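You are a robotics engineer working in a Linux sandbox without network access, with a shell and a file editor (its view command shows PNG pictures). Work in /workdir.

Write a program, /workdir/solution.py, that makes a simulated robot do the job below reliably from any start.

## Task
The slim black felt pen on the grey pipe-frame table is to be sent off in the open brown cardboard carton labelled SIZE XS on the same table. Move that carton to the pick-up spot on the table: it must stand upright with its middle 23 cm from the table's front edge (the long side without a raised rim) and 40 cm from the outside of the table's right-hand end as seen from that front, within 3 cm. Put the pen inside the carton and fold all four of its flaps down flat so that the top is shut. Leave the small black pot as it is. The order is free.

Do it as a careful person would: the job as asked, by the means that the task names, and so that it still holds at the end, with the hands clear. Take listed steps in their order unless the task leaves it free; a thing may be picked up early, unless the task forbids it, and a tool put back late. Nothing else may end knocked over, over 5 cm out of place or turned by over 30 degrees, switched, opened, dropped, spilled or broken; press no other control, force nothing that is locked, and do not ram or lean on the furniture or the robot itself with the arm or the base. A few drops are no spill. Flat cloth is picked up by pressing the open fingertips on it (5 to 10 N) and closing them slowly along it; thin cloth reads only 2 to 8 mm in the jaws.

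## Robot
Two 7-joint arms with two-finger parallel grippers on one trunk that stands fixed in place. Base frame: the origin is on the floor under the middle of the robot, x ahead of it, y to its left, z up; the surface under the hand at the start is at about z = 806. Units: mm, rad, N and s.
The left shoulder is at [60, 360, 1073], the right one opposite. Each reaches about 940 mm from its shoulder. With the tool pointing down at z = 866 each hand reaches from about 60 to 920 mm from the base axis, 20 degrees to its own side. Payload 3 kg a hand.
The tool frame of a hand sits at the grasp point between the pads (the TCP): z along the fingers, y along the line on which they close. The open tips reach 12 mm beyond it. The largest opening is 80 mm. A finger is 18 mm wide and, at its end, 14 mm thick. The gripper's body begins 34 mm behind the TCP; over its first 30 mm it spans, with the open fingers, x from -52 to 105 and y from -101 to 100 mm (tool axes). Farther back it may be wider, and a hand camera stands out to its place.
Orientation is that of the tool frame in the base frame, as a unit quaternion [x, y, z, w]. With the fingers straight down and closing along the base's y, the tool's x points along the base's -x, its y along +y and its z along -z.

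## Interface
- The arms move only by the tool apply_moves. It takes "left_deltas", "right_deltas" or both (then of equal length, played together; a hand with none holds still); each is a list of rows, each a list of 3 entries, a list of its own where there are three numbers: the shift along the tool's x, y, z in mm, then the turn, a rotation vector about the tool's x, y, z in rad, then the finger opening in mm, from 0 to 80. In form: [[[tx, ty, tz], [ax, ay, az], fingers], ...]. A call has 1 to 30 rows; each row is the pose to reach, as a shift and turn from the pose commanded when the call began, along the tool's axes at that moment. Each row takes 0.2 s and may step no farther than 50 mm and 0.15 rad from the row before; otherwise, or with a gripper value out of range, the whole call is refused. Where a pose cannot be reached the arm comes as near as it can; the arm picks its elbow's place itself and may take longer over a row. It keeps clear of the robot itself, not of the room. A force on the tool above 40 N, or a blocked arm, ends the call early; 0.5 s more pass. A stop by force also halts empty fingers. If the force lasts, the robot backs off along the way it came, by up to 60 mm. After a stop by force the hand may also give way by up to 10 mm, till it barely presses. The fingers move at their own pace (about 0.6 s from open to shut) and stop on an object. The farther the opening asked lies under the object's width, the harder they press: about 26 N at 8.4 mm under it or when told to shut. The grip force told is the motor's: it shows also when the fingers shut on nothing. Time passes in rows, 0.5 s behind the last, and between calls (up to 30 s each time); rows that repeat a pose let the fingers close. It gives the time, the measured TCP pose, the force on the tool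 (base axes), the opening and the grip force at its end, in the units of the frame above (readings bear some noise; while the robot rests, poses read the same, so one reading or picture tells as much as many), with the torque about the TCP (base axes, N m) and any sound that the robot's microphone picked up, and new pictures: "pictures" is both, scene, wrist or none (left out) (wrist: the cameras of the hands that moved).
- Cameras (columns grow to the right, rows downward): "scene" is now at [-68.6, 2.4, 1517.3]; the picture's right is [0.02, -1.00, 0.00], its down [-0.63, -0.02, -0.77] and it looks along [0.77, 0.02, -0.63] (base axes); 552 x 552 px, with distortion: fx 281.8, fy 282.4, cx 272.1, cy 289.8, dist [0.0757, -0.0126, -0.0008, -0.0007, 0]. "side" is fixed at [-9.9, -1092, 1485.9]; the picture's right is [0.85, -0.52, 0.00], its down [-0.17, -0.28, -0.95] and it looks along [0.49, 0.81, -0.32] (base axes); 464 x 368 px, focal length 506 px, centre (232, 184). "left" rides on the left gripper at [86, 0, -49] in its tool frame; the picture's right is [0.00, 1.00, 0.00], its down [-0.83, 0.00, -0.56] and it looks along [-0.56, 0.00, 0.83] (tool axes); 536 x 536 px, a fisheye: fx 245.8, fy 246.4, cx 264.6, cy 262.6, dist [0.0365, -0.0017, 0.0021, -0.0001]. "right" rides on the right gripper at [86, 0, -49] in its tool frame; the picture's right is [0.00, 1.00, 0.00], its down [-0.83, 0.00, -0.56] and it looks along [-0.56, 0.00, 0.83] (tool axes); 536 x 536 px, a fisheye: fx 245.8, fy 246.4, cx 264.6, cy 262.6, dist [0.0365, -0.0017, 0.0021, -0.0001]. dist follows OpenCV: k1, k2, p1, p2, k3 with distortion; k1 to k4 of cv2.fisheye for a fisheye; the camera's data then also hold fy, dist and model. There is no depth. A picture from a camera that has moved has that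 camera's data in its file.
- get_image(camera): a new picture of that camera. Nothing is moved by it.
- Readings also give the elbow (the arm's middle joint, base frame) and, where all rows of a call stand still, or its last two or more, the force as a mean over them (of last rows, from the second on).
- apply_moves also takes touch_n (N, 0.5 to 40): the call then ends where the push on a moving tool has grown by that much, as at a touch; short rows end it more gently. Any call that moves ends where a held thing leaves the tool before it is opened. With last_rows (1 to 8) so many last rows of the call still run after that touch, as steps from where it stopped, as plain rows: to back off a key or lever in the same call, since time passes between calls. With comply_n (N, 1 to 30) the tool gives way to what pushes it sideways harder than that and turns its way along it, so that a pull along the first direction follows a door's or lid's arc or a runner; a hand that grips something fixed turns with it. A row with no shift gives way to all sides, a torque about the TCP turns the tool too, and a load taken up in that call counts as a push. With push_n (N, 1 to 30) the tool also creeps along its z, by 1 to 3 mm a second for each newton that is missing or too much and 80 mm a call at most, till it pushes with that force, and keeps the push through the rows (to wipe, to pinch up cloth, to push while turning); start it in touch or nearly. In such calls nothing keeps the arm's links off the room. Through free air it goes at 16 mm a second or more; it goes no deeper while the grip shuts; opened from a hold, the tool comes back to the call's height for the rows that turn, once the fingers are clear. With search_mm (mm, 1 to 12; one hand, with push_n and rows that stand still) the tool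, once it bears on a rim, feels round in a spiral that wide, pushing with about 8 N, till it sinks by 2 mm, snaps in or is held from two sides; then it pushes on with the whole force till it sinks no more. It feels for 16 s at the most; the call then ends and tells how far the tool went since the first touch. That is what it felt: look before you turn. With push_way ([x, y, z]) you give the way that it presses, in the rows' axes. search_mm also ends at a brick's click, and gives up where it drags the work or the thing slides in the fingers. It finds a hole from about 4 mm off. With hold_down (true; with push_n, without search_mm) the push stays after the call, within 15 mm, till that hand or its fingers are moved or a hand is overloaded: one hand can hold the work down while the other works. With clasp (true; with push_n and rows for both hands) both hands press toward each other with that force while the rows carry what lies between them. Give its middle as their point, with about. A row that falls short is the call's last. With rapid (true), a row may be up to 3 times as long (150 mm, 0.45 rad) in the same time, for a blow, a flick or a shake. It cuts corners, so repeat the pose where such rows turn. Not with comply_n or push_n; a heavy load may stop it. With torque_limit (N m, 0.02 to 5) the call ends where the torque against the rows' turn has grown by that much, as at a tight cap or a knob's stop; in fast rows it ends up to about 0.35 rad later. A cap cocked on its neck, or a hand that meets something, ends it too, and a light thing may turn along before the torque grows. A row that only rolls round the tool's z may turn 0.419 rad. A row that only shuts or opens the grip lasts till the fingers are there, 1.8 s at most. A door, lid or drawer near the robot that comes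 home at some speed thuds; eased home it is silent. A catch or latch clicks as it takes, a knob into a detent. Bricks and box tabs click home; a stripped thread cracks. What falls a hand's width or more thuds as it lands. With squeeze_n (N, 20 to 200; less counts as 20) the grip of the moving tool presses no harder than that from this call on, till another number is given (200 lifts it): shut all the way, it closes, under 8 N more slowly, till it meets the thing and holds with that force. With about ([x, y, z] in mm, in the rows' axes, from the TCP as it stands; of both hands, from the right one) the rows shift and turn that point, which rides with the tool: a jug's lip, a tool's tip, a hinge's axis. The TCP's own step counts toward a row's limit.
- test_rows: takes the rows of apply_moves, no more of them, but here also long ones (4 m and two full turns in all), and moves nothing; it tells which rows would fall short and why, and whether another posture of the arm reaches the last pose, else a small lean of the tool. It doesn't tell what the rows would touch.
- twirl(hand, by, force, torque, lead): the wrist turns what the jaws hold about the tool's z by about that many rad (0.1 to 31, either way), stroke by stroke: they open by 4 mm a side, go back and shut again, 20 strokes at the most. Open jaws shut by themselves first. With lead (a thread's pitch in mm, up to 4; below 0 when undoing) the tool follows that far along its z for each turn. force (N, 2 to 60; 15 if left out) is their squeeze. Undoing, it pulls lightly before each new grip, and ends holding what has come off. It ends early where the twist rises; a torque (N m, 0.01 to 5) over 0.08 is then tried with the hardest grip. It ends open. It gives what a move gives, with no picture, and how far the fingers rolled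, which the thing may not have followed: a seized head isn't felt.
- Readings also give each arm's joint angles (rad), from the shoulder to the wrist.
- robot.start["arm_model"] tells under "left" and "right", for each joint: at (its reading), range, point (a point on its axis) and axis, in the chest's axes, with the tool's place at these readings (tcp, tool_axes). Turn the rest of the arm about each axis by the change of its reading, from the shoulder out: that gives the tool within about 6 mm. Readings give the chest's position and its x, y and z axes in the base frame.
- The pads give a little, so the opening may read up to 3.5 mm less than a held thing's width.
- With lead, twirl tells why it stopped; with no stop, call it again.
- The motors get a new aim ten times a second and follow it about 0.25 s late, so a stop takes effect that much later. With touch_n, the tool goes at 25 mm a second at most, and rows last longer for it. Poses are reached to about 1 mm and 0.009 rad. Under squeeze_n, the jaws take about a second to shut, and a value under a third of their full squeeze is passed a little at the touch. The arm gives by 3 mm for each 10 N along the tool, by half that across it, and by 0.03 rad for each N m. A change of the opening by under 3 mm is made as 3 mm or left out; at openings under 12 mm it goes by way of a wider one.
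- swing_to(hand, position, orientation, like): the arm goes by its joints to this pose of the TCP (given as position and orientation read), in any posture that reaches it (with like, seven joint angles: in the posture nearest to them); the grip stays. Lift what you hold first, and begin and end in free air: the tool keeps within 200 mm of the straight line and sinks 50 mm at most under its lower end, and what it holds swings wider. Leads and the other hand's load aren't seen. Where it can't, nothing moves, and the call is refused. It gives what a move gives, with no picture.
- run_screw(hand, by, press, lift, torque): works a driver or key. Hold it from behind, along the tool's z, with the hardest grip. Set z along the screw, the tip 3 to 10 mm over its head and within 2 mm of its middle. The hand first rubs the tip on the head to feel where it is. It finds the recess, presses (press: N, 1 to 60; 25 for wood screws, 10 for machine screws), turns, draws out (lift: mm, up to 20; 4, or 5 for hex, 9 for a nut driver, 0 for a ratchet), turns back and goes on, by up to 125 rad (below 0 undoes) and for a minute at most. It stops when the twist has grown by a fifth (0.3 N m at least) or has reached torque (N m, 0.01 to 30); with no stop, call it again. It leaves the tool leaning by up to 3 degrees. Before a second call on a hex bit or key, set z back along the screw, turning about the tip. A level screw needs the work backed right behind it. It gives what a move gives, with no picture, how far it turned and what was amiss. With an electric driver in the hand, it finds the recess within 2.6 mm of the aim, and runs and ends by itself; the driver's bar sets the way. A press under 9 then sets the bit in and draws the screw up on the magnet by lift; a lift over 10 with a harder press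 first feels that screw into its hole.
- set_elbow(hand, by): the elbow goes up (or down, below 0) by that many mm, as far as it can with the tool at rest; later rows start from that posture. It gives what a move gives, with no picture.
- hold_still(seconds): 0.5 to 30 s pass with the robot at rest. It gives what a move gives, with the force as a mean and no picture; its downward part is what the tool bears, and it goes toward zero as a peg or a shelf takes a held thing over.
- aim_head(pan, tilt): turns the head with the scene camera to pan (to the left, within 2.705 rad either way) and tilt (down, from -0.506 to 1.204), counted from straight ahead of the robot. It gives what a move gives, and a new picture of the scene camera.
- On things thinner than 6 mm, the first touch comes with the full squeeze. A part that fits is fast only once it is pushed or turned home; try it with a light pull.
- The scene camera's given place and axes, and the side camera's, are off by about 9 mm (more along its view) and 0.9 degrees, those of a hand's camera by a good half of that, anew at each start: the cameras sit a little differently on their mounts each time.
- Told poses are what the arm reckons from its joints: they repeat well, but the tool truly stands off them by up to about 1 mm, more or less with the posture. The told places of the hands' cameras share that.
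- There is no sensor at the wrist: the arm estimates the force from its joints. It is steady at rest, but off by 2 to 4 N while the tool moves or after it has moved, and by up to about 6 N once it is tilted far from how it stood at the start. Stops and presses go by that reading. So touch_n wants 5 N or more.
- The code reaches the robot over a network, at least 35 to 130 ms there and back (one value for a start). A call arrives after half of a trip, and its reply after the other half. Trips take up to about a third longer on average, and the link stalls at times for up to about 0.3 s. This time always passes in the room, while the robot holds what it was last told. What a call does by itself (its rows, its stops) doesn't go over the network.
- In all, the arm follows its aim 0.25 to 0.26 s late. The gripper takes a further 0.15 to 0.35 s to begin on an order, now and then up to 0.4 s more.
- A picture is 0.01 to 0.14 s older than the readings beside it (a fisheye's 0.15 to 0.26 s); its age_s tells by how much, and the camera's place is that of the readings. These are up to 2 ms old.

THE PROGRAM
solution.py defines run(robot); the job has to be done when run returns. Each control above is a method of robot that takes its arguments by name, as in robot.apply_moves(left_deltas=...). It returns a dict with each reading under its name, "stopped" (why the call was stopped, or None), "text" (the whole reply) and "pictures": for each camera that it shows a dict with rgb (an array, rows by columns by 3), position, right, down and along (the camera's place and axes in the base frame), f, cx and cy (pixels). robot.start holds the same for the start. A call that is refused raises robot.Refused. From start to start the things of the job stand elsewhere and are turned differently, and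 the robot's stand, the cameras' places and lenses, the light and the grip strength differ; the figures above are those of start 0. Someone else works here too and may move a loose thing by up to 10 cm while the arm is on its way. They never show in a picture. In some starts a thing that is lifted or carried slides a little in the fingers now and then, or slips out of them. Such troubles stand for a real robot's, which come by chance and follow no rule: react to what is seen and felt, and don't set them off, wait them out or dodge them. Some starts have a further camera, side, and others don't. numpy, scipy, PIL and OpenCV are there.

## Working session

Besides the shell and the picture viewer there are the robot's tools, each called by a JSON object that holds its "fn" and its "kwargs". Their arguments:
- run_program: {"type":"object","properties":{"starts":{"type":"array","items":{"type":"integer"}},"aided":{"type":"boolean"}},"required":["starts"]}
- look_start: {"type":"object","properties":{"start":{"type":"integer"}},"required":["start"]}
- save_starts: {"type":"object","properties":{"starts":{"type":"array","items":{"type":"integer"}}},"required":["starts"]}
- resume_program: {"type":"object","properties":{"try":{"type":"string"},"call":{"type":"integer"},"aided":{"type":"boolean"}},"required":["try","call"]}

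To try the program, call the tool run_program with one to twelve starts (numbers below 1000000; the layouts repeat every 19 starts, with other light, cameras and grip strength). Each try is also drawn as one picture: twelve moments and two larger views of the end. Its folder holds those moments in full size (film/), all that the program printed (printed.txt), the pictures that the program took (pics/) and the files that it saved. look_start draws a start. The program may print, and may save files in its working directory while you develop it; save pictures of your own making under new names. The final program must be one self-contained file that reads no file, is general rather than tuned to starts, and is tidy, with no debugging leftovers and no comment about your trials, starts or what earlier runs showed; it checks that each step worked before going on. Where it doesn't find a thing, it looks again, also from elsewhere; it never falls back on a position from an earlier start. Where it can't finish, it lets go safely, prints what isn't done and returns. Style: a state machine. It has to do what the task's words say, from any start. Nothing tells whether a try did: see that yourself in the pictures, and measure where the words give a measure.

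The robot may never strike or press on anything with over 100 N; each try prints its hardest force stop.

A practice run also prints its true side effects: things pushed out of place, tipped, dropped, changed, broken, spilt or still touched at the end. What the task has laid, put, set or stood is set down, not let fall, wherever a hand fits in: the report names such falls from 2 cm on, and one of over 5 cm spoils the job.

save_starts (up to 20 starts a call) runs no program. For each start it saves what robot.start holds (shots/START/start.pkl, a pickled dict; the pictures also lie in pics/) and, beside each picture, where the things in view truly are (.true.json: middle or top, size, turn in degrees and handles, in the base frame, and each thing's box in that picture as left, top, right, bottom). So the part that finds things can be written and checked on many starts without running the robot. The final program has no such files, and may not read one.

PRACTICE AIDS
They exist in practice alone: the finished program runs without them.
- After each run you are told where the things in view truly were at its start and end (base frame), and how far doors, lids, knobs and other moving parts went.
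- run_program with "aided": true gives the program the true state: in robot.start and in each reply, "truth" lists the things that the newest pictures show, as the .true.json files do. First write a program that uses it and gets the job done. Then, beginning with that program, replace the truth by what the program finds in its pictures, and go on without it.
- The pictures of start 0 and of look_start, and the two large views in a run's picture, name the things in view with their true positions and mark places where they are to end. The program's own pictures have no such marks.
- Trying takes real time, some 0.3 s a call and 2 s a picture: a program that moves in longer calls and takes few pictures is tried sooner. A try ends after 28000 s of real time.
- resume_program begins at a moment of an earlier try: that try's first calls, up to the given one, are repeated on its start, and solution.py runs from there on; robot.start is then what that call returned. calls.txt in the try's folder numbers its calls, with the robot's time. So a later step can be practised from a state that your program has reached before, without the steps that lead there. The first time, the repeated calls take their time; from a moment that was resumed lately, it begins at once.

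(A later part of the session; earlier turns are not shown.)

```bash
cd /workdir && head -50 runs/023_start5/log.txt | cut -c1-330; echo; cat runs/023_start12/log.txt | cut -c1-260 | head -120
```

```text
stage 5
   t=2.2 True  left [ 479.3  330.  1290. ] err [-0.7  0.   0. ] F [0.9, -1.5, 0.2] w 80.0 q [ 0.4 -0.4 -0.2  1.9 -0.1  1.6  0.2] right [ 480.2 -330.2 1289.9] err [ 0.2 -0.2 -0.1] F [-0.7, -1.5, -0.6] w 80.0 q [-0.  -0.4  0.1  1.9  0.   1.6  0. ]
   look Carton(pose=array([ 550.7, -237.7,    0.1]), angles=array([197.7, 197.9, 115.5, 114.7])) [0.69, 0.75] [ 347.9 -501.5    0.1]
survey -> choose
choose -> move_carton
   t=10.4 True  left [ 551.8 -102.3 1163.9] err [ 1.4  0.4 -1.1] F [-0.1, -0.7, 1.0] w 80.0 q [ 0.7  0.3  0.   1.5  0.1  1.3 -0.9] right [ 550.9 -372.1 1165.2] err [-0.1  0.6  0.2] F [-0.3, -1.1, 0.3] w 80.0 q [ 0.2 -0.2 -0.2  2.1  0.1  1.3 -1.7]
   look Carton(pose=array([ 554.5, -235.6,   -0. ]), angles=array([198.6, 197.4, 116.8, 113.4])) [0.5, 0.66] [ 349.8 -500.9    0. ]
   t=19.3 True  left [ 554.4 -115.2 1066.7] err [-0.2  0.4 -0.3] F [0.1, -0.3, 2.0] w 80.0 q [ 0.7  0.4  0.   1.6  0.1  1.  -0.9] right [ 554.6 -356.4 1067. ] err [ 0.1 -0.8  0. ] F [0.0, -0.4, -0.2] w 80.0 q [ 0.2 -0.2 -0.2  2.3  0.2  1.  -1.7]
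   moved False
   t=22.6 True  left [ 554.4 -115.5 1003.7] err [-0.2  0.1 -0.3] F [0.9, -1.3, 1.3] w 80.0 q [ 0.7  0.4  0.   1.7  0.2  0.9 -0.9] right [ 554.7 -355.2 1003.8] err [ 0.2  0.4 -0.2] F [0.4, -1.8, -0.8] w 80.0 q [ 0.2 -0.1 -0.2  2.3  0.2  0.9 -1.7]
   moved False
   t=29.4 True  left [ 585.5  119.1 1002.4] err [-0.9  0.  -1.6] F [1.4, -1.5, 0.7] w 80.0 q [ 0.5  0.1 -0.1  2.1  0.2  0.9 -1.3] right [ 585.9 -120.6 1004.4] err [-1.1  0.3  0.4] F [1.1, -1.9, -0.8] w 80.0 q [ 0.4  0.1 -0.   2.1  0.2  0.9 -1.3]
   t=31.2 True  left [ 587.1  134.8 1166.2] err [0.7 0.7 1.2] F [0.0, -0.6, -1.0] w 80.0 q [ 0.4 -0.  -0.1  1.9  0.2  1.2 -1.3] right [ 586.9 -136.  1165. ] err [-0.1 -0.1  0. ] F [1.1, -1.6, -0.8] w 80.0 q [ 0.4 -0.  -0.   1.9  0.2  1.2 -1.3]
move_carton -> survey
   t=34.7 True  left [ 479.4  329.9 1288.3] err [-0.6 -0.1 -1.7] F [0.7, -0.3, -1.2] w 80.0 q [ 0.2 -0.4 -0.1  1.9 -0.   1.6  0.1] right [ 480.1 -329.4 1290.7] err [0.1 0.6 0.7] F [-0.1, -1.9, -1.6] w 80.0 q [ 0.1 -0.4 -0.   1.9 -0.   1.6  0.1]
   look Carton(pose=array([583.1,  -2.7,   0.2]), angles=array([197.9, 197.5, 114.5, 115.2])) [0.68, 0.81] [ 350.  -501.3    0.1]
survey -> choose
   pen Pen(centre=array([421.7, 531.7, 812.5]), yaw=np.float64(-139.4009983527756))
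choose -> reach_pen
   t=41.8 True  left [ 408.6  504.2 1165.3] err [ 0.3 -0.2  0.3] F [2.1, 0.1, -0.6] w 80.0 q [ 0.5 -0.9 -0.6  2.5 -0.7  1.3 -2.3]
   t=44.3 True  left [407.4 504.5 951.6] err [-0.9  0.1  0.1] F [-0.3, 0.3, 0.0] w 80.0 q [ 0.5 -0.7 -1.   2.8 -1.   0.7 -2.1]
   pen Pen(centre=array([428.5, 533.3, 812.5]), yaw=np.float64(-139.90666249792443))
   t=49.0 True  left [421.  497.2 866.6] err [-0.3 -1.3  0.1] F [0.2, 0.0, 0.0] w 80.0 q [ 0.9 -0.2 -1.5  2.8 -1.1  0.3 -2. ]
   pen Pen(centre=array([429.1, 532.3, 812.5]), yaw=np.float64(-139.4118325930106))
reach_pen -> pick_pen
   t=53.0 True  left [436.5 501.1 821.3] err [-0.1  0.6 -0.2] F [1.8, 0.7, -0.2] w 80.0 q [ 1.6 -0.3 -2.2  2.7 -1.4  0.3 -1.7]
   t=54.9 True  left [436.5 500.8 821.1] err [ 0.  -0.3 -0.2] F [2.0, 0.9, 0.2] w 12.7 q [ 1.6 -0.3 -2.2  2.7 -1.4  0.3 -1.7]
pick_pen -> carry_pen
   t=61.6 True  left [594.7 397.6 927.7] err [ 0.8  0.3 -0.3] F [0.3, -0.3, -1.5] w 12.7 q [ 1.1  0.6 -1.2  2.1  0.5  1.  -1.2]
   t=65.2 True  left [ 592.8  398.2 1077.7] err [-1.1  0.9  0.7] F [0.7, 0.2, -2.0] w 12.7 q [ 1.2  0.6 -1.6  1.9  0.5  1.5 -0.5]
   moved False
carry_pen -> place_pen
   t=66.6 True  left [ 592.8  397.7 1164.3] err [ 0.  -0.5 -0.7] F [0.3, -1.0, -1.1] w 12.7 q [ 1.2  0.6 -1.6  1.7  0.5  1.7 -0.4]
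   t=68.1 True  left [ 480.5  329.1 1289.4] err [ 0.5 -0.9 -0.6] F [1.3, -0.6, 1.4] w 12.7 q [ 1.9  0.8 -2.3  1.9  0.6  1.8 -0.5] right [ 480.3 -329.3 1290.2] err [0.3 0.7 0.2] F [0.8, -0.4, -1.2] w 80.0 q [ 0.1 -0.4 -0.   1.9 -0.   1.6  0.1]
   t=69.0 True  left [ 480.6  329.9 1290.6] err [ 0.6 -0.1  0.6] F [0.7, -1.7, 1.0] w 12.7 q [ 1.9  0.8 -2.3  1.9  0.6  1.8 -0.5] right [ 479.3 -330.4 1289.9] err [-0.7 -0.4 -0.1] F [0.1, -0.8, -1.3] w 80.0 q [ 0.1 -0.4 -0.   1.9 -0.   1.6  0.1]
   t=69.8 True  left [ 479.3  329.8 1289.6] err [-0.7 -0.2 -0.4] F [0.1, -1.7, 2.2] w 12.7 q [ 1.9  0.8 -2.3  1.9  0.6  1.8 -0.5] right [ 480.3 -330.4 1290.2] err [ 0.3 -0.4  0.2] F [-0.7, -2.0, -0.8] w 80.0 q [ 0.1 -0.4 -0.   1.9 -0.   1.6  0.1]
   t=70.6 True  left [ 480.8  330.2 1289.9] err [ 0.8  0.2 -0.1] F [-0.3, -1.0, 1.5] w 12.7 q [ 1.9  0.8 -2.3  1.9  0.6  1.8 -0.5] right [ 480.4 -330.1 1289. ] err [ 0.4 -0.1 -1. ] F [0.4, -2.2, -1.0] w 80.0 q [ 0.1 -0.4 -0.   1.9 -0.   1.6  0.1]
   t=71.5 True  left [ 479.8  329.5 1290.2] err [-0.2 -0.5  0.2] F [0.1, -1.2, 1.2] w 12.7 q [ 1.9  0.8 -2.3  1.9  0.6  1.8 -0.5] right [ 479.1 -330.  1290.7] err [-0.9  0.   0.7] F [0.1, -1.8, -0.2] w 80.0 q [ 0.1 -0.4 -0.   1.9 -0.   1.6  0.1]
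   t=72.4 True  left [ 479.4  329.9 1290.3] err [-0.6 -0.1  0.3] F [-0.6, -1.0, 1.4] w 12.7 q [ 1.9  0.8 -2.3  1.9  0.6  1.8 -0.5] right [ 480.4 -330.1 1289.6] err [ 0.4 -0.1 -0.4] F [-0.6, -1.6, -0.5] w 80.0 q [ 0.1 -0.4 -0.   1.9 -0.   1.6  0.1]
   t=73.2 True  left [ 479.7  330.9 1290.2] err [-0.3  0.9  0.2] F [-0.6, -1.2, 0.5] w 12.7 q [ 1.9  0.8 -2.3  1.9  0.6  1.8 -0.5] right [ 480.4 -330.1 1290.9] err [ 0.4 -0.1  0.9] F [-0.4, -1.2, -0.9] w 80.0 q [ 0.1 -0.4 -0.   1.9 -0.   1.6  0.1]
   t=74.0 True  left [ 480.1  329.8 1289.2] err [ 0.1 -0.2 -0.8] F [-0.4, -1.4, 0.6] w 12.7 q [ 1.9  0.8 -2.3  1.9  0.6  1.8 -0.5] right [ 480.1 -330.  1289.7] err [ 0.1  0.  -0.3] F [1.2, -1.3, -0.5] w 80.0 q [ 0.1 -0.4 -0.   1.9 -0.   1.6  0.1]
   t=74.9 True  left [ 480.3  329.7 1290.1] err [ 0.3 -0.3  0.1] F [-0.2, -1.5, 0.5] w 12.7 q [ 1.9  0.8 -2.3  1.9  0.6  1.8 -0.5] right [ 479.8 -329.6 1289.8] err [-0.2  0.4 -0.2] F [0.3, -0.7, -0.8] w 80.0 q [ 0.1 -0.4 -0.   1.9 -0.   1.6  0.1]
   t=75.7 True  left [ 480.3  329.5 1290. ] err [ 0.3 -0.5  0. ] F [-0.3, -1.5, 0.4] w 12.7 q [ 1.9  0.8 -2.3  1.9  0.6  1.8 -0.5] right [ 479.7 -329.6 1289.6] err [-0.3  0.4 -0.4] F [1.2, -1.7, -0.4] w 80.0 q [ 0.1 -0.4 -0.   1.9 -0.   1.6  0.1]
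   t=76.5 True  left [ 480.3  330.7 1290.1] err [0.3 0.7 0.1] F [0.1, -1.6, 0.3] w 12.7 q [ 1.9  0.8 -2.3  1.9  0.6  1.8 -0.5] right [ 479.9 -330.7 1290.3] err [-0.1 -0.7  0.3] F [-0.2, -1.4, -0.8] w 80.0 q [ 0.1 -0.4 -0.   1.9 -0.   1.6  0.1]
   t=77.4 True  left [ 479.2  329.6 1289.9] err [-0.8 -0.4 -0.1] F [0.8, -1.1, 0.2] w 12.7 q [ 1.9  0.8 -2.3  1.9  0.6  1.8 -0.5] right [ 480.1 -330.  1290. ] err [0.1 0.  0. ] F [0.0, -2.2, -1.3] w 80.0 q [ 0.1 -0.4 -0.   1.9 -0.   1.6  0.1]
   t=78.2 True  left [ 480.5  330.3 1290.9] err [0.5 0.3 0.9] F [-1.1, -1.2, 0.3] w 12.7 q [ 1.9  0.8 -2.3  1.9  0.6  1.8 -0.5] right [ 479.7 -330.1 1290.1] err [-0.3 -0.1  0.1] F [0.1, -1.6, -0.5] w 80.0 q [ 0.1 -0.4 -0.   1.9 -0.   1.6  0.1]
   t=79.0 True  left [ 479.7  330.3 1289.5] err [-0.3  0.3 -0.5] F [-1.1, -0.5, 0.1] w 12.7 q [ 1.9  0.8 -2.3  1.9  0.6  1.8 -0.5] right [ 480.2 -329.5 1290.1] err [0.2 0.5 0.1] F [0.0, -2.4, -1.5] w 80.0 q [ 0.1 -0.4 -0.   1.9 -0.   1.6  0.1]
   t=79.8 True  left [ 479.3  329.4 1289.4] err [-0.7 -0.6 -0.6] F [-1.1, -0.3, 0.5] w 12.7 q [ 1.9  0.8 -2.3  1.9  0.6  1.8 -0.5] right [ 479.9 -330.6 1290.3] err [-0.1 -0.6  0.3] F [0.8, -2.4, -1.2] w 80.0 q [ 0.1 -0.4 -0.   1.9 -0.   1.6  0.1]
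   t=80.7 True  left [ 480.4  330.5 1290.6] err [0.4 0.5 0.6] F [-1.3, 0.1, 0.0] w 12.7 q [ 1.9  0.8 -2.3  1.9  0.6  1.8 -0.5] right [ 479.7 -329.9 1289.9] err [-0.3  0.1 -0.1] F [0.8, -2.5, -1.4] w 80.0 q [ 0.1 -0.4 -0.   1.9 -0.   1.6  0.1]
   t=81.5 True  left [ 480.3  329.4 1290.5] err [ 0.3 -0.6  0.5] F [-2.0, 0.1, 0.1] w 12.7 q [ 1.9  0.8 -2.3  1.9  0.6  1.8 -0.5] right [ 479.9 -329.8 1290.1] err [-0.1  0.2  0.1] F [-0.5, -2.0, -0.7] w 80.0 q [ 0.1 -0.4 -0.   1.9 -0.   1.6  0.1]

stage 12
   t=1.8 True  left [ 480.   330.6 1289.9] err [ 0.   0.6 -0.1] F [-0.8, -0.6, 0.1] w 80.0 q [ 0.3 -0.4 -0.2  1.9 -0.1  1.6  0.1] right [ 480.3 -330.7 1289.4] err [ 0.3 -0.7 -0.6] F [0.0, -0.9, -1.8] w 80.0 q [-0.1 -0.4  0.1  1.9  0.   1.6  0. ]
   look Carton(pose=array([ 696.7, -255. ,   -0.2]), angles=array([197.1, 197.6, 114.2, 112.7])) [0.75, 0.74] [ 395.7 -451.6   -0.1]
survey -> choose
   pen Pen(centre=array([464.6, 338. , 812.5]), yaw=np.float64(95.64165081223388))
   t=10.5 True  left [ 464.4  337.9 1165. ] err [-0.2 -0.1  0. ] F [-1.9, -0.4, 1.5] w 80.0 q [ 0.5 -0.5 -0.3  2.3 -0.4  1.4 -1.1]
   t=12.9 True  left [464.3 338.4 951.7] err [-0.3  0.4  0.2] F [-1.3, -0.3, 0.2] w 80.0 q [ 0.5 -0.2 -0.4  2.6 -0.4  0.8 -1. ]
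   pen Pen(centre=array([469.3, 337.3, 812.5]), yaw=np.float64(95.8098932743822))
   t=17.6 True  left [468.8 337.9 866.8] err [-0.5  0.6  0.3] F [-1.4, 0.9, 1.5] w 80.0 q [ 0.5  0.  -0.4  2.7 -0.4  0.5 -1. ]
   pen Pen(centre=array([469.9, 337.5, 812.5]), yaw=np.float64(96.0605065506655))
reach_pen -> pick_pen
   t=21.2 True  left [469.8 336.9 821.8] err [-0.1 -0.6  0.3] F [-0.7, -0.6, 1.7] w 80.0 q [ 0.4  0.2 -0.4  2.6 -0.4  0.4 -1. ]
   t=23.0 True  left [469.7 336.9 821.4] err [-0.1  0.  -0.4] F [-0.3, -0.5, 1.5] w 12.3 q [ 0.4  0.2 -0.4  2.6 -0.4  0.4 -1. ]
pick_pen -> carry_pen
   t=25.9 False stopped in row 11 (left hand): the held thing left the tool; the commanded pose is now the left [518.3 277.4 931.8] err [-128.9  157.7    0.3] F [-1.0, 0.2, 0.5] w 0.0 q [ 0.5  0.  -0.3  2.4 -0.2  0.9 -0.7]
   t=35.4 True  left [647.3 119.6 841. ] err [ 0.1 -0.1 -0.5] F [-1.1, 1.8, 0.7] w 0.0 q [ 0.5  0.7 -0.2  1.7  0.2  1.   0.2]
   t=38.1 True  left [ 647.3  119.7 1166. ] err [0.  0.1 1. ] F [-1.1, 1.2, 1.2] w 0.0 q [ 0.6  0.4 -0.3  1.2  0.2  1.7  0.3]
   t=40.3 True  left [ 480.2  329.3 1289.7] err [ 0.2 -0.7 -0.3] F [1.6, 0.3, 0.2] w 80.0 q [ 0.5 -0.4 -0.3  1.9 -0.1  1.6  0.2] right [ 480.2 -330.2 1289.3] err [ 0.2 -0.2 -0.7] F [-0.6, -0.9, -0.1] w 80.0 q [-0.1 -0.4  0.1  1.9  0.1  1.6  0. ]
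   look Carton(pose=array([ 695.8, -260.2,   -0. ]), angles=array([175.3, 197.3, 113.5, 112.1])) [0.74, 0.74] [ 395.3 -452.2   -0.1]
survey -> choose
choose -> move_carton
   t=47.2 True  right [ 695.4 -125.1 1165.4] err [-0.4  0.1  0.4] F [1.0, 0.0, -0.1] w 80.0 q [ 0.1  0.4  0.2  1.4  0.1  1.4 -1.2]
   look Carton(pose=array([ 700.7, -258.4,   -0. ]), angles=array([175.7, 198.4, 113.5, 113.1])) [0.73, 0.72] [ 399.7 -449.8   -0.2]
   t=53.5 True  right [ 701.9 -139.  1066.1] err [ 1.1 -0.6 -0.9] F [0.6, -1.0, -0.2] w 80.0 q [ 0.1  0.4  0.2  1.6  0.1  1.1 -1.3]
   moved False
   t=56.7 True  right [ 701.  -138.3 1004. ] err [0.2 0.1 0. ] F [0.1, 0.8, -0.6] w 80.0 q [ 0.1  0.4  0.2  1.7  0.1  1.  -1.3]
   moved False
   t=63.6 True  right [ 695.5  -46.5 1005.2] err [-0.3  0.2  1.2] F [-0.5, -0.4, -0.2] w 80.0 q [ 0.2  0.5  0.3  1.5  0.   1.  -1.2]
   t=65.4 True  right [ 695.1  -31.4 1164.4] err [-0.7  0.3 -0.6] F [0.3, -0.6, -0.9] w 80.0 q [ 0.2  0.5  0.3  1.2  0.   1.4 -1.1]
move_carton -> survey
   t=68.8 True  left [ 479.9  330.2 1290.1] err [-0.1  0.2  0.1] F [0.2, -0.7, -0.9] w 80.0 q [ 0.1 -0.4  0.   1.9  0.   1.6  0.1] right [ 479.5 -329.8 1288.7] err [-0.5  0.2 -1.3] F [0.3, 1.0, -2.1] w 80.0 q [-0.  -0.4  0.1  1.9  0.   1.6  0. ]
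   look Carton(pose=array([ 699.6, -167.7,   -0. ]), angles=array([175.7, 197.7, 113.3, 112.9])) [0.77, 0.81] [ 399.9 -449.3   -0.1]
survey -> choose
choose -> move_carton
   t=74.2 True  left [ 699.2  -33.2 1164.9] err [-0.5 -0.5 -0.1] F [-0.7, 1.0, -0.2] w 80.0 q [ 0.4  0.7  0.2  0.9 -0.   1.5 -1. ] right [ 699.7 -301.7 1165.4] err [0.1 1.  0.4] F [0.7, -0.8, -1.2] w 80.0 q [ 0.   0.3 -0.   1.5  0.2  1.4 -1.6]
   look Carton(pose=array([ 701. , -167.4,    0. ]), angles=array([179.2, 198.3, 113.9, 113.5])) [0.54, 0.58] [ 399.7 -449.2   -0.2]
   t=83.2 True  left [ 700.9  -47.3 1067.6] err [-0.1  0.1  0.6] F [-1.6, 0.2, 1.3] w 80.0 q [ 0.4  0.7  0.2  1.1 -0.   1.2 -1. ] right [ 700.7 -287.6 1067.2] err [-0.3 -0.2  0.2] F [0.7, -0.6, -0.4] w 80.0 q [ 0.1  0.3  0.   1.7  0.2  1.1 -1.6]
   moved False
   t=86.6 True  left [ 700.4  -46.9 1003.3] err [-0.6  0.5 -0.7] F [0.6, 0.7, 0.3] w 80.0 q [ 0.4  0.7  0.2  1.3 -0.   1.1 -1. ] right [ 700.7 -287.4 1003.8] err [-0.3  0.  -0.2] F [-0.8, 0.2, 0.0] w 80.0 q [ 0.1  0.3  0.   1.8  0.2  1.  -1.6]
   moved False
   t=93.4 True  left [ 631.4   69.6 1003.7] err [ 0.2 -0.5 -0.3] F [1.2, 1.5, -1.3] w 80.0 q [ 0.2  0.3  0.3  1.9  0.1  0.9 -1.2] right [ 630.4 -170.4 1003.6] err [-0.2 -0.5 -0.4] F [0.2, -0.5, -0.9] w 80.0 q [ 0.2  0.2  0.1  2.   0.2  0.9 -1.4]
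   t=95.2 True  left [ 631.3   85.2 1165.7] err [0.1 0.1 0.7] F [1.3, -0.3, -0.7] w 80.0 q [ 0.2  0.2  0.3  1.6  0.1  1.3 -1.2] right [ 631.1 -185.8 1164.7] err [ 0.5 -0.9 -0.3] F [0.0, 0.5, -2.0] w 80.0 q [ 0.1  0.1  0.1  1.7  0.2  1.3 -1.4]
move_carton -> survey
   t=98.6 True  left [ 480.8  330.7 1290.1] err [0.8 0.7 0.1] F [0.5, 1.1, -0.4] w 80.0 q [-0.1 -0.4  0.1  1.9  0.   1.6  0. ] right [ 480.7 -330.3 1290.2] err [ 0.7 -0.3  0.2] F [-0.7, -0.4, -0.9] w 80.0 q [-0.  -0.4  0.1  1.9  0.   1.6  0. ]
   look Carton(pose=array([631.2, -51.3,   0. ]), angles=array([175.9, 197.6, 114.3, 115.2])) [0.7, 0.75] [ 399.6 -449.6   -0.2]
survey -> choose
   pen Pen(centre=array([501.7, 300.1, 812.5]), yaw=np.float64(111.45753218309504))
choose -> reach_pen
   t=105.0 True  left [ 492.3  325.6 1165.6] err [ 0.8 -0.5  0.6] F [-0.3, 2.3, 1.0] w 80.0 q [-0.4 -0.5  0.3  2.3  0.4  1.2  1.7]
   t=107.4 True  left [491.1 325.6 950.8] err [-0.4 -0.5 -0.7] F [-1.7, 0.7, -0.5] w 80.0 q [-0.3 -0.2  0.4  2.6  0.5  0.6  1.6]
   pen Pen(centre=array([497.8, 298.6, 812.5]), yaw=np.float64(111.15540729236834))
   t=112.0 True  left [487.7 324.7 866.8] err [ 0.  -0.   0.3] F [0.8, -0.1, 1.1] w 80.0 q [-0.3  0.1  0.4  2.7  0.5  0.4  1.5]
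   pen Pen(centre=array([495. , 299.8, 812.5]), yaw=np.float64(111.42454625907364))
reach_pen -> pick_pen
   t=115.6 True  left [484.6 325.9 822. ] err [-0.1  0.   0.5] F [0.1, -0.7, 0.9] w 80.0 q [-0.3  0.2  0.4  2.7  0.6  0.2  1.4]
   t=117.4 True  left [484.6 326.  821.8] err [ 0.   0.1 -0.2] F [0.2, -0.1, 0.0] w 12.5 q [-0.3  0.2  0.4  2.7  0.6  0.2  1.5]
pick_pen -> carry_pen
   t=124.0 True  left [643.2 348.8 927.7] err [ 0.   0.1 -0.3] F [-0.7, -0.2, -0.4] w 12.0 q [-0.5  0.4  0.5  1.9 -0.2  1.1  0.4]
   t=126.6 True  left [ 643.4  348.  1084. ] err [ 0.2 -0.7 -0.4] F [-1.4, -0.1, -1.0] w 12.0 q [-0.5  0.3  0.5  1.7 -0.1  1.5  0.1]
   moved False
carry_pen -> place_pen
   t=131.3 True  left [ 642.2  -12.9 1084.2] err [-1.   0.4  0.2] F [-0.6, 3.2, 0.2] w 12.0 q [ 0.1  0.7  0.6  1.1 -0.2  1.6  0.7]
   moved True
place_pen -> survey
   t=132.7 True  left [ 642.5  -14.3 1166.1] err [ 0.3 -1.4  1.1] F [-2.1, 0.1, -3.5] w 12.0 q [ 0.3  0.8  0.6  0.7 -0.3  1.9  0.7]
   t=136.3 True  left [ 480.9  329.7 1291.3] err [ 0.9 -0.3  1.3] F [-1.7, -0.2, -0.9] w 12.0 q [-0.4 -0.4  0.4  1.9  0.1  1.6 -0.1] right [ 479.9 -330.6 1290.1] err [-0.1 -0.6  0.1] F [0.0, 0.9, -1.0] w 80.0 q [-0.  -0.4  0.1  1.9  0.   1.6  0.1]
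   look Carton(pose=array([ 657.3, -247.2,    5.7]), angles=array([186.2, 197.7, 114.8, 113.2])) [0.71, 0.74] [ 399.9 -449.7   -0.2]
survey -> choose
choose -> lay_pen_clear
   t=144.9 True  left [ 578.4  399.7 1289.7] err [0.5 0.  0.1] F [-0.5, 0.4, -0.6] w 11.8 q [-0.2 -0.1  0.   1.7  0.2  1.5  1.8]
   t=163.4 True  left [575.6 400.5 841.7] err [-2.3  0.8  0.2] F [0.5, 0.7, 1.9] w 11.8 q [-0.2  0.3  0.1  2.4  0.5  0.5  1.4]
   t=166.7 False stopped in row 13 (left hand): the force on the tool changed by as much as was asked; the  left [575.8 399.8 827.8] err [ 0.2 -0.7 12.3] F [1.2, 0.1, 1.1] w 11.8 q [-0.2  0.3  0.1  2.3  0.5  0.4  1.4]
   t=168.3 False stopped in row 5 (left hand): the force on the tool changed by as much as was asked; the c left [576.1 399.9 827.8] err [ 0.3  0.1 12.3] F [1.3, 0.4, 1.5] w 11.8 q [-0.2  0.3  0.1  2.3  0.5  0.4  1.4]
lay_pen_clear -> survey
   t=171.3 True  left [ 575.8  399.  1164.5] err [-0.3 -0.9 -0.5] F [0.4, 0.5, -0.4] w 11.8 q [-0.1 -0.2  0.   2.   0.2  1.2  1.7]
   t=175.5 True  left [ 479.2  329.8 1289.6] err [-0.8 -0.2 -0.4] F [-1.5, 0.8, -0.5] w 11.8 q [ 0.1 -0.4 -0.   1.9 -0.   1.6  0.1] right [ 479.8 -330.5 1290.2] err [-0.2 -0.5  0.2] F [-0.1, 0.9, -1.2] w 80.0 q [-0.  -0.4  0.1  1.9  0.   1.6  0. ]
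   look Carton(pose=array([ 657.4, -247.1,    5.7]), angles=array([186.3, 197.7, 114.7, 113.3])) [0.69, 0.77] [ 400.  -449.8   -0.2]
survey -> choose
choose -> lay_pen_clear
   t=181.5 True  left [ 578.4  400.  1290.4] err [0.6 0.4 0.8] F [-0.9, 0.1, 0.7] w 11.8 q [-0.1 -0.1 -0.   1.7  0.2  1.5  1.8]
   t=200.1 True  left [577.4 400.1 841.4] err [-0.4  0.5 -0.1] F [-0.6, -1.1, -0.4] w 11.8 q [-0.1  0.3  0.   2.4  0.5  0.5  1.4]
   t=203.0 False stopped in row 12 (left hand): the force on the tool changed by as much as was asked; the  left [577.9 399.9 827.7] err [ 0.5 -0.2 12.2] F [0.6, -0.6, 1.5] w 11.8 q [-0.1  0.3  0.1  2.3  0.5  0.4  1.4]
   t=204.7 False stopped in row 6 (left hand): the force on the tool changed by as much as was asked; the c left [578.4 400.1 827.7] err [ 0.5  0.2 12.2] F [0.1, 0.4, 2.2] w 11.8 q [-0.1  0.3  0.1  2.3  0.5  0.4  1.4]
lay_pen_clear -> survey
   t=207.7 True  left [ 578.3  400.4 1164.8] err [-0.1  0.3 -0.2] F [-0.7, 1.1, -1.6] w 11.8 q [-0.1 -0.2 -0.   2.   0.2  1.2  1.7]
   t=211.7 True  left [ 480.9  330.6 1290.1] err [0.9 0.6 0.1] F [-0.9, 0.5, -2.2] w 11.8 q [ 0.1 -0.4 -0.   1.9 -0.   1.6  0.1] right [ 480.  -330.4 1290.2] err [ 0.  -0.4  0.2] F [0.4, -1.1, -1.3] w 80.0 q [-0.  -0.4  0.1  1.9  0.   1.6  0. ]
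   look Carton(pose=array([ 657. , -247.4,    5.7]), angles=array([186.2, 197.7, 114.2, 113.1])) [0.68, 0.77] [ 399.8 -450.    -0.2]
survey -> choose
choose -> lay_pen_clear
   t=217.8 True  left [ 577.8  398.3 1290.2] err [-0.1 -1.1  0.1] F [0.2, -0.8, -1.4] w 11.8 q [-0.1 -0.1 -0.   1.7  0.2  1.5  1.8]
   t=236.3 True  left [576.7 398.7 841.5] err [-1.2 -0.7  0. ] F [-0.1, 0.0, 0.0] w 11.8 q [-0.1  0.3  0.   2.4  0.5  0.5  1.4]
   t=239.2 False stopped in row 11 (left hand): the force on the tool changed by as much as was asked; the  left [577.  399.1 827.9] err [ 0.3  0.4 12.4] F [-0.3, 0.3, 0.8] w 11.8 q [-0.1  0.3  0.   2.3  0.5  0.4  1.4]
   t=240.9 False stopped in row 6 (left hand): the force on the tool changed by as much as was asked; the c left [577.4 398.9 827.9] err [ 0.4 -0.2 12.4] F [-0.1, 0.6, 0.1] w 11.8 q [-0.1  0.3  0.   2.3  0.5  0.4  1.4]
lay_pen_clear -> survey
   t=243.9 True  left [ 577.4  399.6 1164.6] err [ 0.   0.7 -0.4] F [1.3, 0.1, -0.5] w 11.8 q [-0.1 -0.2 -0.   2.   0.2  1.2  1.7]
   t=247.9 True  left [ 479.7  330.8 1290.6] err [-0.3  0.8  0.6] F [-0.2, 1.9, 0.0] w 11.8 q [ 0.1 -0.4 -0.1  1.9 -0.   1.6  0.1] right [ 479.8 -330.5 1290.2] err [-0.2 -0.5  0.2] F [0.7, -0.4, -1.8] w 80.0 q [-0.  -0.4  0.1  1.9  0.   1.6  0. ]
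   look Carton(pose=array([ 657.3, -247.2,    5.7]), angles=array([186.4, 197.6, 114.7, 113.3])) [0.69, 0.77] [ 400.  -450.    -0.2]
survey -> choose
choose -> lay_pen_clear
   t=253.9 True  left [ 578.9  424.4 1290. ] err [ 0.8  0.  -0.6] F [0.7, 0.1, -0.2] w 11.8 q [-0.1 -0.1 -0.1  1.7  0.2  1.6  1.7]
   t=272.4 True  left [579.  424.6 842.2] err [0.9 0.2 0.7] F [1.2, 1.2, 0.1] w 11.8 q [-0.1  0.3 -0.   2.3  0.5  0.5  1.4]
   t=275.6 False stopped in row 13 (left hand): the force on the tool changed by as much as was asked; the  left [578.8 424.1 827.6] err [-0.2 -0.5 12.1] F [0.3, 0.2, -0.3] w 11.8 q [-0.1  0.4 -0.   2.3  0.5  0.5  1.3]
   t=277.3 False stopped in row 5 (left hand): the force on the tool changed by as much as was asked; the c left [579.2 424.2 827.6] err [ 0.4  0.1 12.1] F [1.3, 0.8, -0.3] w 11.8 q [-0.1  0.4 -0.   2.3  0.5  0.5  1.3]
lay_pen_clear -> survey
   t=280.3 True  left [ 578.9  424.3 1164.7] err [-0.3  0.1 -0.3] F [0.4, 0.6, -1.4] w 11.8 q [-0.1 -0.2 -0.1  2.   0.2  1.2  1.7]
   t=283.1 False stopped in row 12 (left hand): the held thing left the tool; the commanded pose is now the left [ 514.5  363.1 1246.7] err [ 34.5  33.1 -43.3] F [-0.1, 1.7, 0.8] w 0.0 q [ 0.  -0.3 -0.1  1.9  0.1  1.5  0.6] right [ 480.  -330.2 1290.2] err [ 0
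   look Carton(pose=array([ 657.7, -247.1,    5.7]), angles=array([186.5, 197.6, 115.1, 113.4])) [0.72, 0.78] [ 400.1 -450.1   -0.2]
survey -> choose
choose -> move_carton
   t=291.1 True  left [ 646.9 -110.8 1164.8] err [ 2.6  2.  -0.2] F [-0.9, 0.9, -0.5] w 80.0 q [ 0.5  0.7  0.3  0.9 -0.1  1.5 -0.8] right [ 671.1 -380.2 1165.2] err [-0.   1.2  0.2] F [-0.1, 0.6, -1.2] w 80.0 q [ 0.   0.2 -0.1  1.6  0.2  1.4 -1.8]
   look Carton(pose=array([ 657.5, -246.8,    5.8]), angles=array([188. , 197.6, 114.9, 113.1])) [0.43, 0.59] [ 401.  -450.2   -0.2]
   t=301.4 True  left [ 645.1 -128.9 1066.1] err [-0.2 -1.5 -0.9] F [-0.6, 0.5, 0.9] w 80.0 q [ 0.5  0.7  0.3  1.2 -0.1  1.2 -0.8] right [ 669.2 -366.8 1066.9] err [-0.6 -0.7 -0.1] F [0.3, 0.0, -1.0] w 80.0 q [ 0.   0.2 -0.1  1.8  0.2  1.2 -1.8]
   moved False
   t=305.4 True  left [ 645.3 -127.3 1003.7] err [-0.   0.1 -0.3] F [0.6, -0.4, 1.5] w 80.0 q [ 0.5  0.7  0.3  1.3 -0.1  1.1 -0.8] right [ 670.7 -367.2 1003.5] err [ 0.9 -1.1 -0.5] F [0.1, -0.2, -0.8] w 80.0 q [ 0.   0.3 -0.1  1.9  0.2  1.  -1.9]
   moved False
   t=312.3 True  left [ 631.4   69.4 1003.8] err [-0.3  0.2 -0.2] F [0.9, 0.4, -0.1] w 80.0 q [ 0.1  0.3  0.3  1.9  0.1  0.9 -1.2] right [ 630.4 -170.9 1003.1] err [-0.6 -0.1 -0.9] F [0.9, -1.1, -0.5] w 80.0 q [ 0.2  0.2  0.   2.   0.2  0.9 -1.4]
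   t=314.1 True  left [ 631.5   84.2 1164.4] err [-0.3 -0.  -0.6] F [-0.6, -0.7, -0.3] w 80.0 q [ 0.1  0.2  0.3  1.6  0.1  1.3 -1.2] right [ 631.5 -185.5 1165. ] err [0.6 0.3 0. ] F [-0.5, 0.7, -2.3] w 80.0 q [ 0.2  0.1  0.   1.7  0.2  1.3 -1.4]
move_carton -> survey
   t=317.5 True  left [ 480.4  330.  1291.4] err [0.4 0.  1.4] F [-0.5, -0.1, 0.4] w 80.0 q [-0.1 -0.4  0.2  1.9  0.1  1.6  0. ] right [ 480.  -329.7 1290. ] err [0.  0.3 0. ] F [0.1, 0.4, -1.5] w 80.0 q [ 0.1 -0.4  0.   1.9  0.   1.6  0.1]
   look Carton(pose=array([632.1, -52.1,  -0. ]), angles=array([186.3, 197.9, 114.2, 115.6])) [0.73, 0.77] [ 400.1 -450.2   -0.1]
```

```bash
cd /workdir && ls runs/023_start12/pics | grep scene | grep png | head -30; ls runs/023_start12/film; grep -n "12[0-9]\.\|13[0-9]\." runs/023_start12/calls.txt | head -20; cat sheet.py
```

```text
000_scene.png
002_scene.png
022_scene.png
027_scene.png
032_scene.png
034_scene.png
040_scene.png
045_scene.png
050_scene.png
052_scene.png
058_scene.png
073_scene.png
075_scene.png
080_scene.png
091_scene.png
102_scene.png
112_scene.png
123_scene.png
127_scene.png
131_scene.png
133_scene.png
137_scene.png
149_scene.png
151_scene.png
161_scene.png
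165_scene.png
172_scene.png
176_scene.png
184_scene.png
188_scene.png
00_0s.png
01_42s.png
02_57s.png
03_83s.png
04_105s.png
05_139s.png
06_248s.png
07_318s.png
08_370s.png
09_402s.png
10_443s.png
11_461s.png
55:55 124.0 s apply_moves
56:56 126.6 s apply_moves
57:57 126.7 s get_image
58:58 131.3 s apply_moves
59:59 131.4 s get_image
60:60 132.7 s apply_moves
61:61 136.3 s apply_moves
62:62 138.7 s swing_to
63:63 138.7 s get_image
64:64 138.8 s get_image
65:65 139.0 s get_image
import sys,numpy as np
from PIL import Image
# sheet.py out cols scale files...
cols,z=int(sys.argv[2]),float(sys.argv[3]); ims=[Image.open(f).convert('RGB') for f in sys.argv[4:]]
w=int(max(i.width for i in ims)*z);h=int(max(i.height for i in ims)*z)
o=Image.new('RGB',(w*cols,h*((len(ims)+cols-1)//cols)))
for k,i in enumerate(ims): o.paste(i.resize((int(i.width*z),int(i.height*z))),(k%cols*w,k//cols*h))
o.save(sys.argv[1])
```

```bash
cd /workdir && ls runs/023_start12/pics | sed -n 1,200p | grep png | tr '\n' ' '; python3 sheet.py /tmp/s.png 3 1 runs/023_start12/pics/050_scene.png runs/023_start12/pics/052_scene.png runs/023_start12/pics/058_scene.png
```

```text
000_left.png 000_right.png 000_scene.png 000_side.png 002_scene.png 003_left.png 004_right.png 008_left.png 011_left.png 022_scene.png 023_left.png 024_right.png 027_scene.png 028_left.png 029_right.png 032_scene.png 034_scene.png 040_scene.png 041_left.png 042_right.png 045_scene.png 046_left.png 047_right.png 050_scene.png 052_scene.png 058_scene.png 059_left.png 060_right.png 064_left.png 067_left.png 073_scene.png 075_scene.png 080_scene.png 081_left.png 082_right.png 091_scene.png 092_left.png 093_right.png 102_scene.png 103_left.png 104_right.png 112_scene.png 113_left.png 114_right.png 123_scene.png 124_left.png 125_right.png 127_scene.png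 128_left.png 129_right.png 131_scene.png 133_scene.png 137_scene.png 138_left.png 139_right.png 142_left.png 144_left.png 149_scene.png 151_scene.png 158_left.png 161_scene.png 162_left.png 163_right.png 165_scene.png 172_scene.png 173_left.png 174_right.png 176_scene.png 184_scene.png 185_left.png 186_right.png 188_scene.png 194_scene.png 195_left.png 196_right.png 198_scene.png 204_scene.png 205_left.png 206_right.png 
```

View /tmp/s.png

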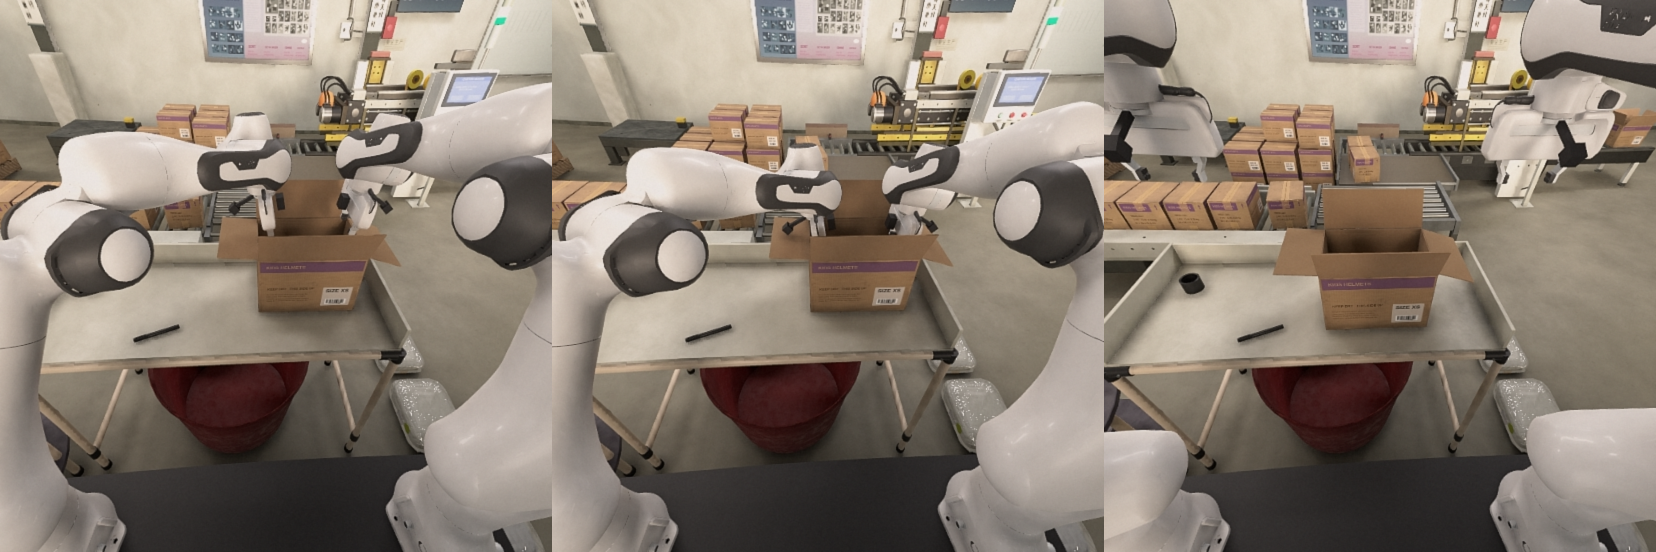

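```bash
cd /workdir && python3 sheet.py /tmp/s.png 3 1 runs/023_start12/pics/073_scene.png runs/023_start12/pics/075_scene.png runs/023_start12/pics/080_scene.png
```

```text
(no output)
```

View /tmp/s.png

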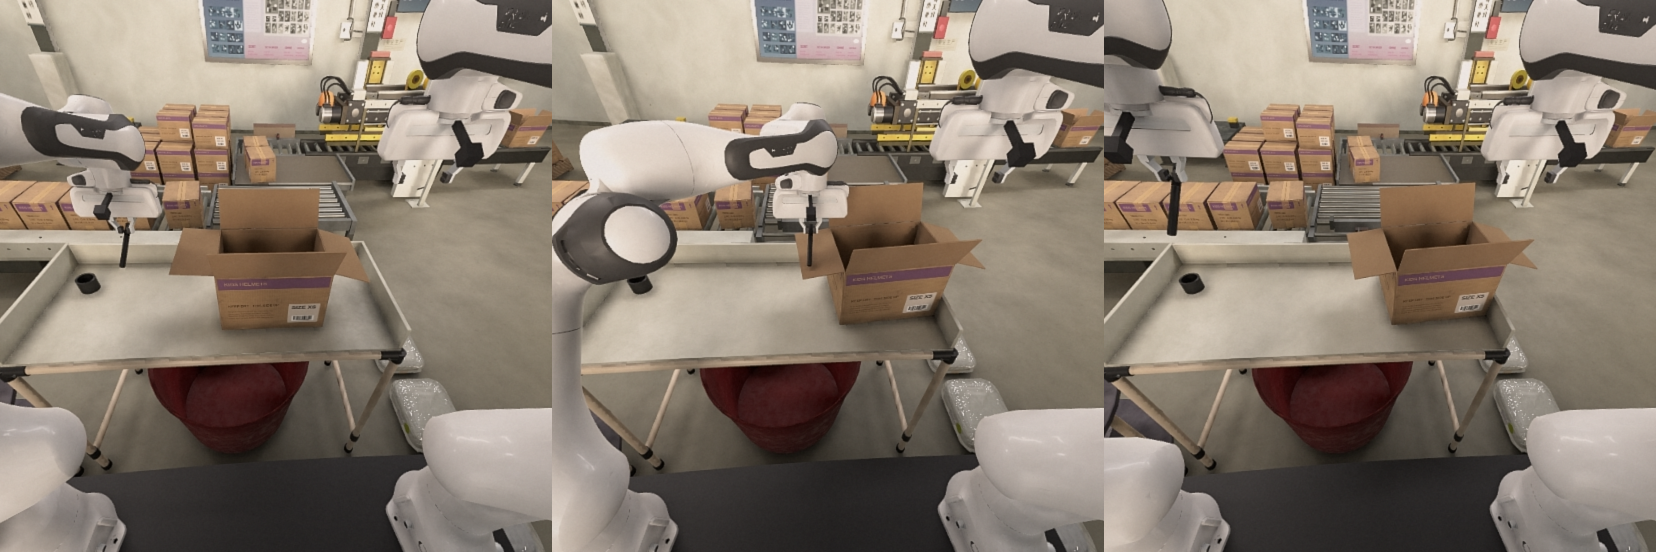

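```bash
cd /workdir && python3 - <<'E'
from PIL import Image
d='runs/023_start12/pics/'
ims=[Image.open(d+'067_left.png').convert('RGB'),Image.open(d+'081_left.png').convert('RGB'),Image.open(d+'092_left.png').convert('RGB')]
c=[Image.open(d+n).convert('RGB').crop(b).resize((536,536),Image.LANCZOS) for n,b in (('073_scene.png',(60,170,180,290)),('080_scene.png',(0,120,130,250)),('091_scene.png',(0,120,130,250)))]
o=Image.new('RGB',(536*3,536*2))
for k,i in enumerate(ims+c): o.paste(i,(k%3*536,k//3*536))
o.save('/tmp/s.png')
E
cat t_slips.py | head -40
```

```text
import glob,re
n=0
for f in sorted(glob.glob('runs/*/log.txt')):
    t=0;t0=None;out=[];n+=1
    for l in open(f):
        m=re.search(r't=([\d.]+)',l)
        if m: t=float(m.group(1))
        if l.startswith('pick_pen -> carry'): t0=t
        if 'held thing left' in l and t0: 
            z=re.search(r'left \[\s*([-\d.]+)\s+([-\d.]+)\s+([-\d.]+)\s*\]',l); out.append((round(t-t0,1),z.groups()[1:]))
    if out: print(f.split('/')[1],out)
print(n)
```

View /tmp/s.png

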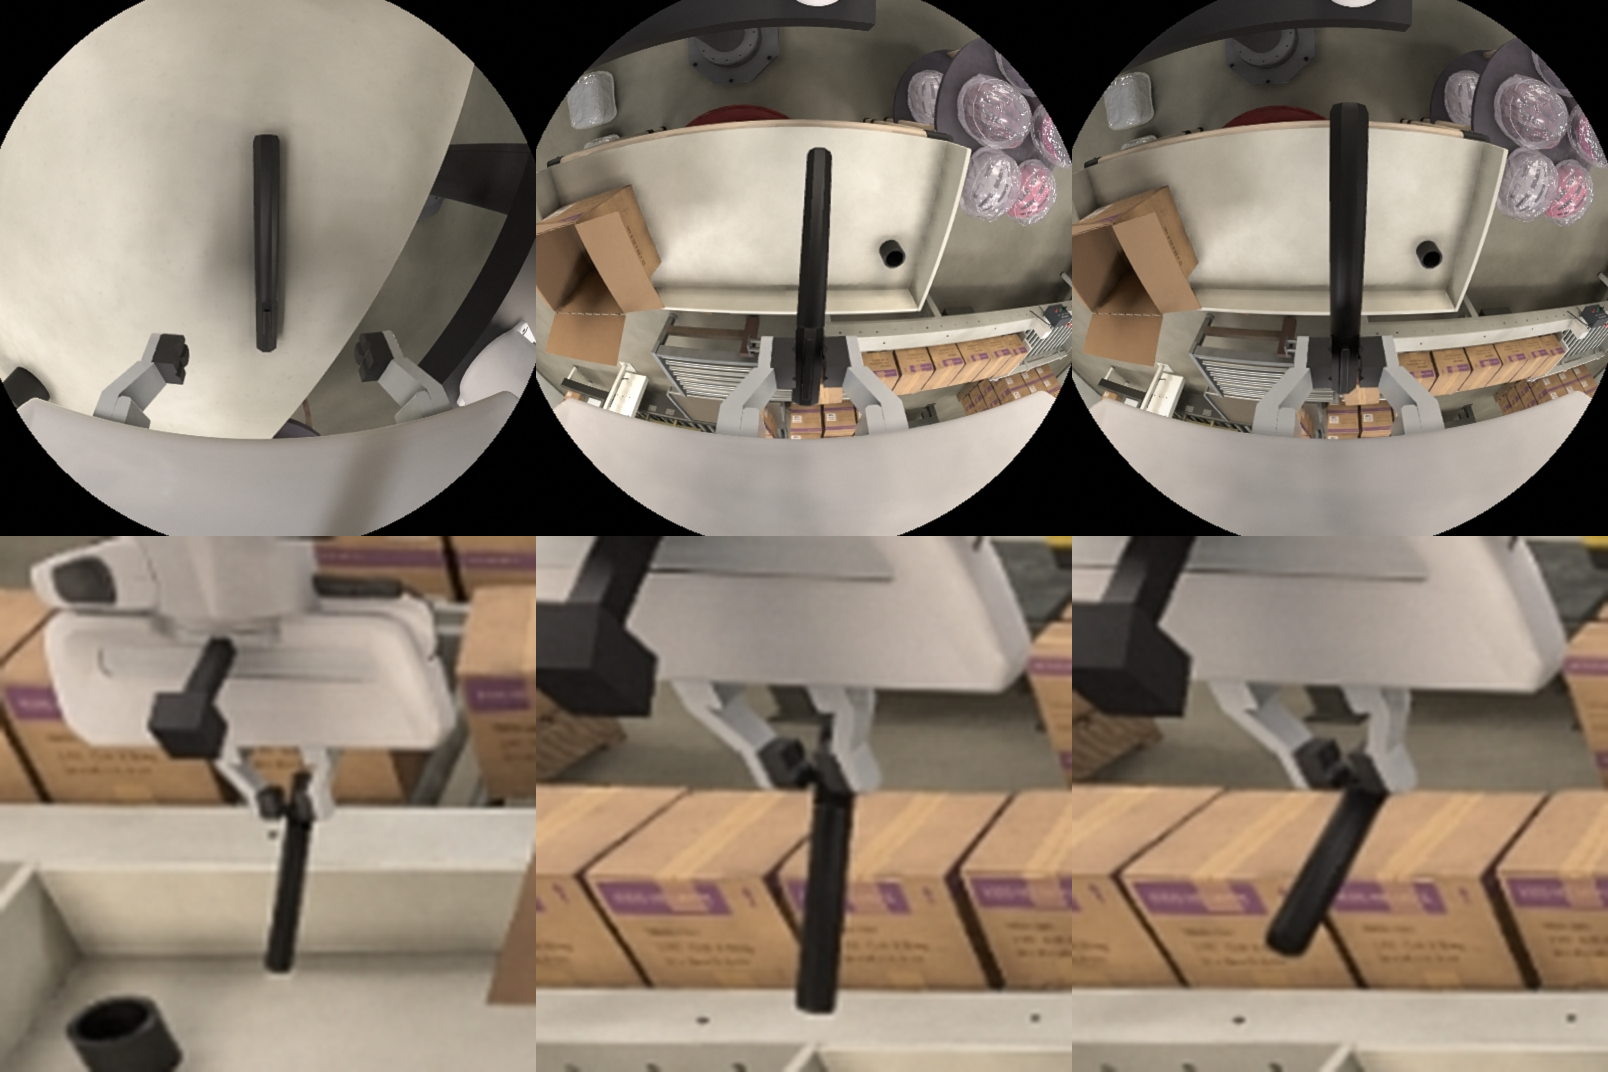

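```bash
cd /workdir && python3 t_slips.py; cat runs/023_start12/pics/073_scene.json | head -c 700; echo; ls runs | tr '\n' ' '
```

```text
013_start43 [(10.5, ('296.5', '1013.8'))]
013_start52 [(2.9, ('409.1', '927.8'))]
016_start13 [(9.7, ('234.3', '1076.7')), (3.5, ('350.2', '1025.6')), (3.5, ('349.8', '1095.5'))]
020_start61 [(1.5, ('396.7', '908.1'))]
020_start63 [(5.5, ('346.6', '1074.4')), (5.1, ('283.', '1077.1')), (116.0, ('190.6', '1194.3'))]
020_start66 [(7.5, ('280.2', '1077.1'))]
021_start12 [(4.4, ('400.3', '928.5'))]
022_start77 [(1.5, ('448.2', '907.6')), (1.8, ('443.6', '927.4'))]
022_start79 [(2.6, ('299.9', '928.3')), (2.2, ('296.9', '927.7'))]
023_start12 [(2.9, ('277.4', '931.8')), (165.7, ('363.1', '1246.7'))]
70
{"position": [-71.1, -5.0, 1512.6], "right": [-0.0537, -0.9986, 0.0], "down": [-0.6694, 0.036, -0.742], "along": [0.741, -0.0399, -0.6703], "f": 283.5, "cx": 272.1, "cy": 289.8, "fy": 284.0, "dist": [0.0757, -0.0126, -0.0008, -0.0007, 0], "model": "radial", "age_s": 0.051}
002_start9 003_start5 004_start10 005_start5 006_start5 007_start12 007_start13 008_start0 009_start0 010_start21 010_start24 010_start26 010_start28 010_start31 010_start33 011_start38 011_start50 012_start38 012_start39 012_start40 012_start41 012_start42 012_start43 012_start44 012_start45 013_start43 013_start46 013_start47 013_start48 013_start49 013_start51 013_start52 013_start53 013_start54 013_start55 013_start56 013_start57 014_start1 014_start11 014_start2 014_start4 014_start6 014_start8 015_start1 016_start1 016_start13 016_start2 016_start8 016_start9 017_start1 018_start1 019_start1 019_start6 020_start58 020_start59 020_start60 020_start61 020_start62 020_start63 020_start64 020_start65 020_start66 020_start67 020_start68 020_start69 021_start0 021_start12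 021_start16 021_start17 021_start4 021_start9 022_start62 022_start63 022_start70 022_start71 022_start72 022_start73 022_start74 022_start75 022_start76 022_start77 022_start78 022_start79 023_start12 023_start13 023_start18 023_start4 023_start5 
```

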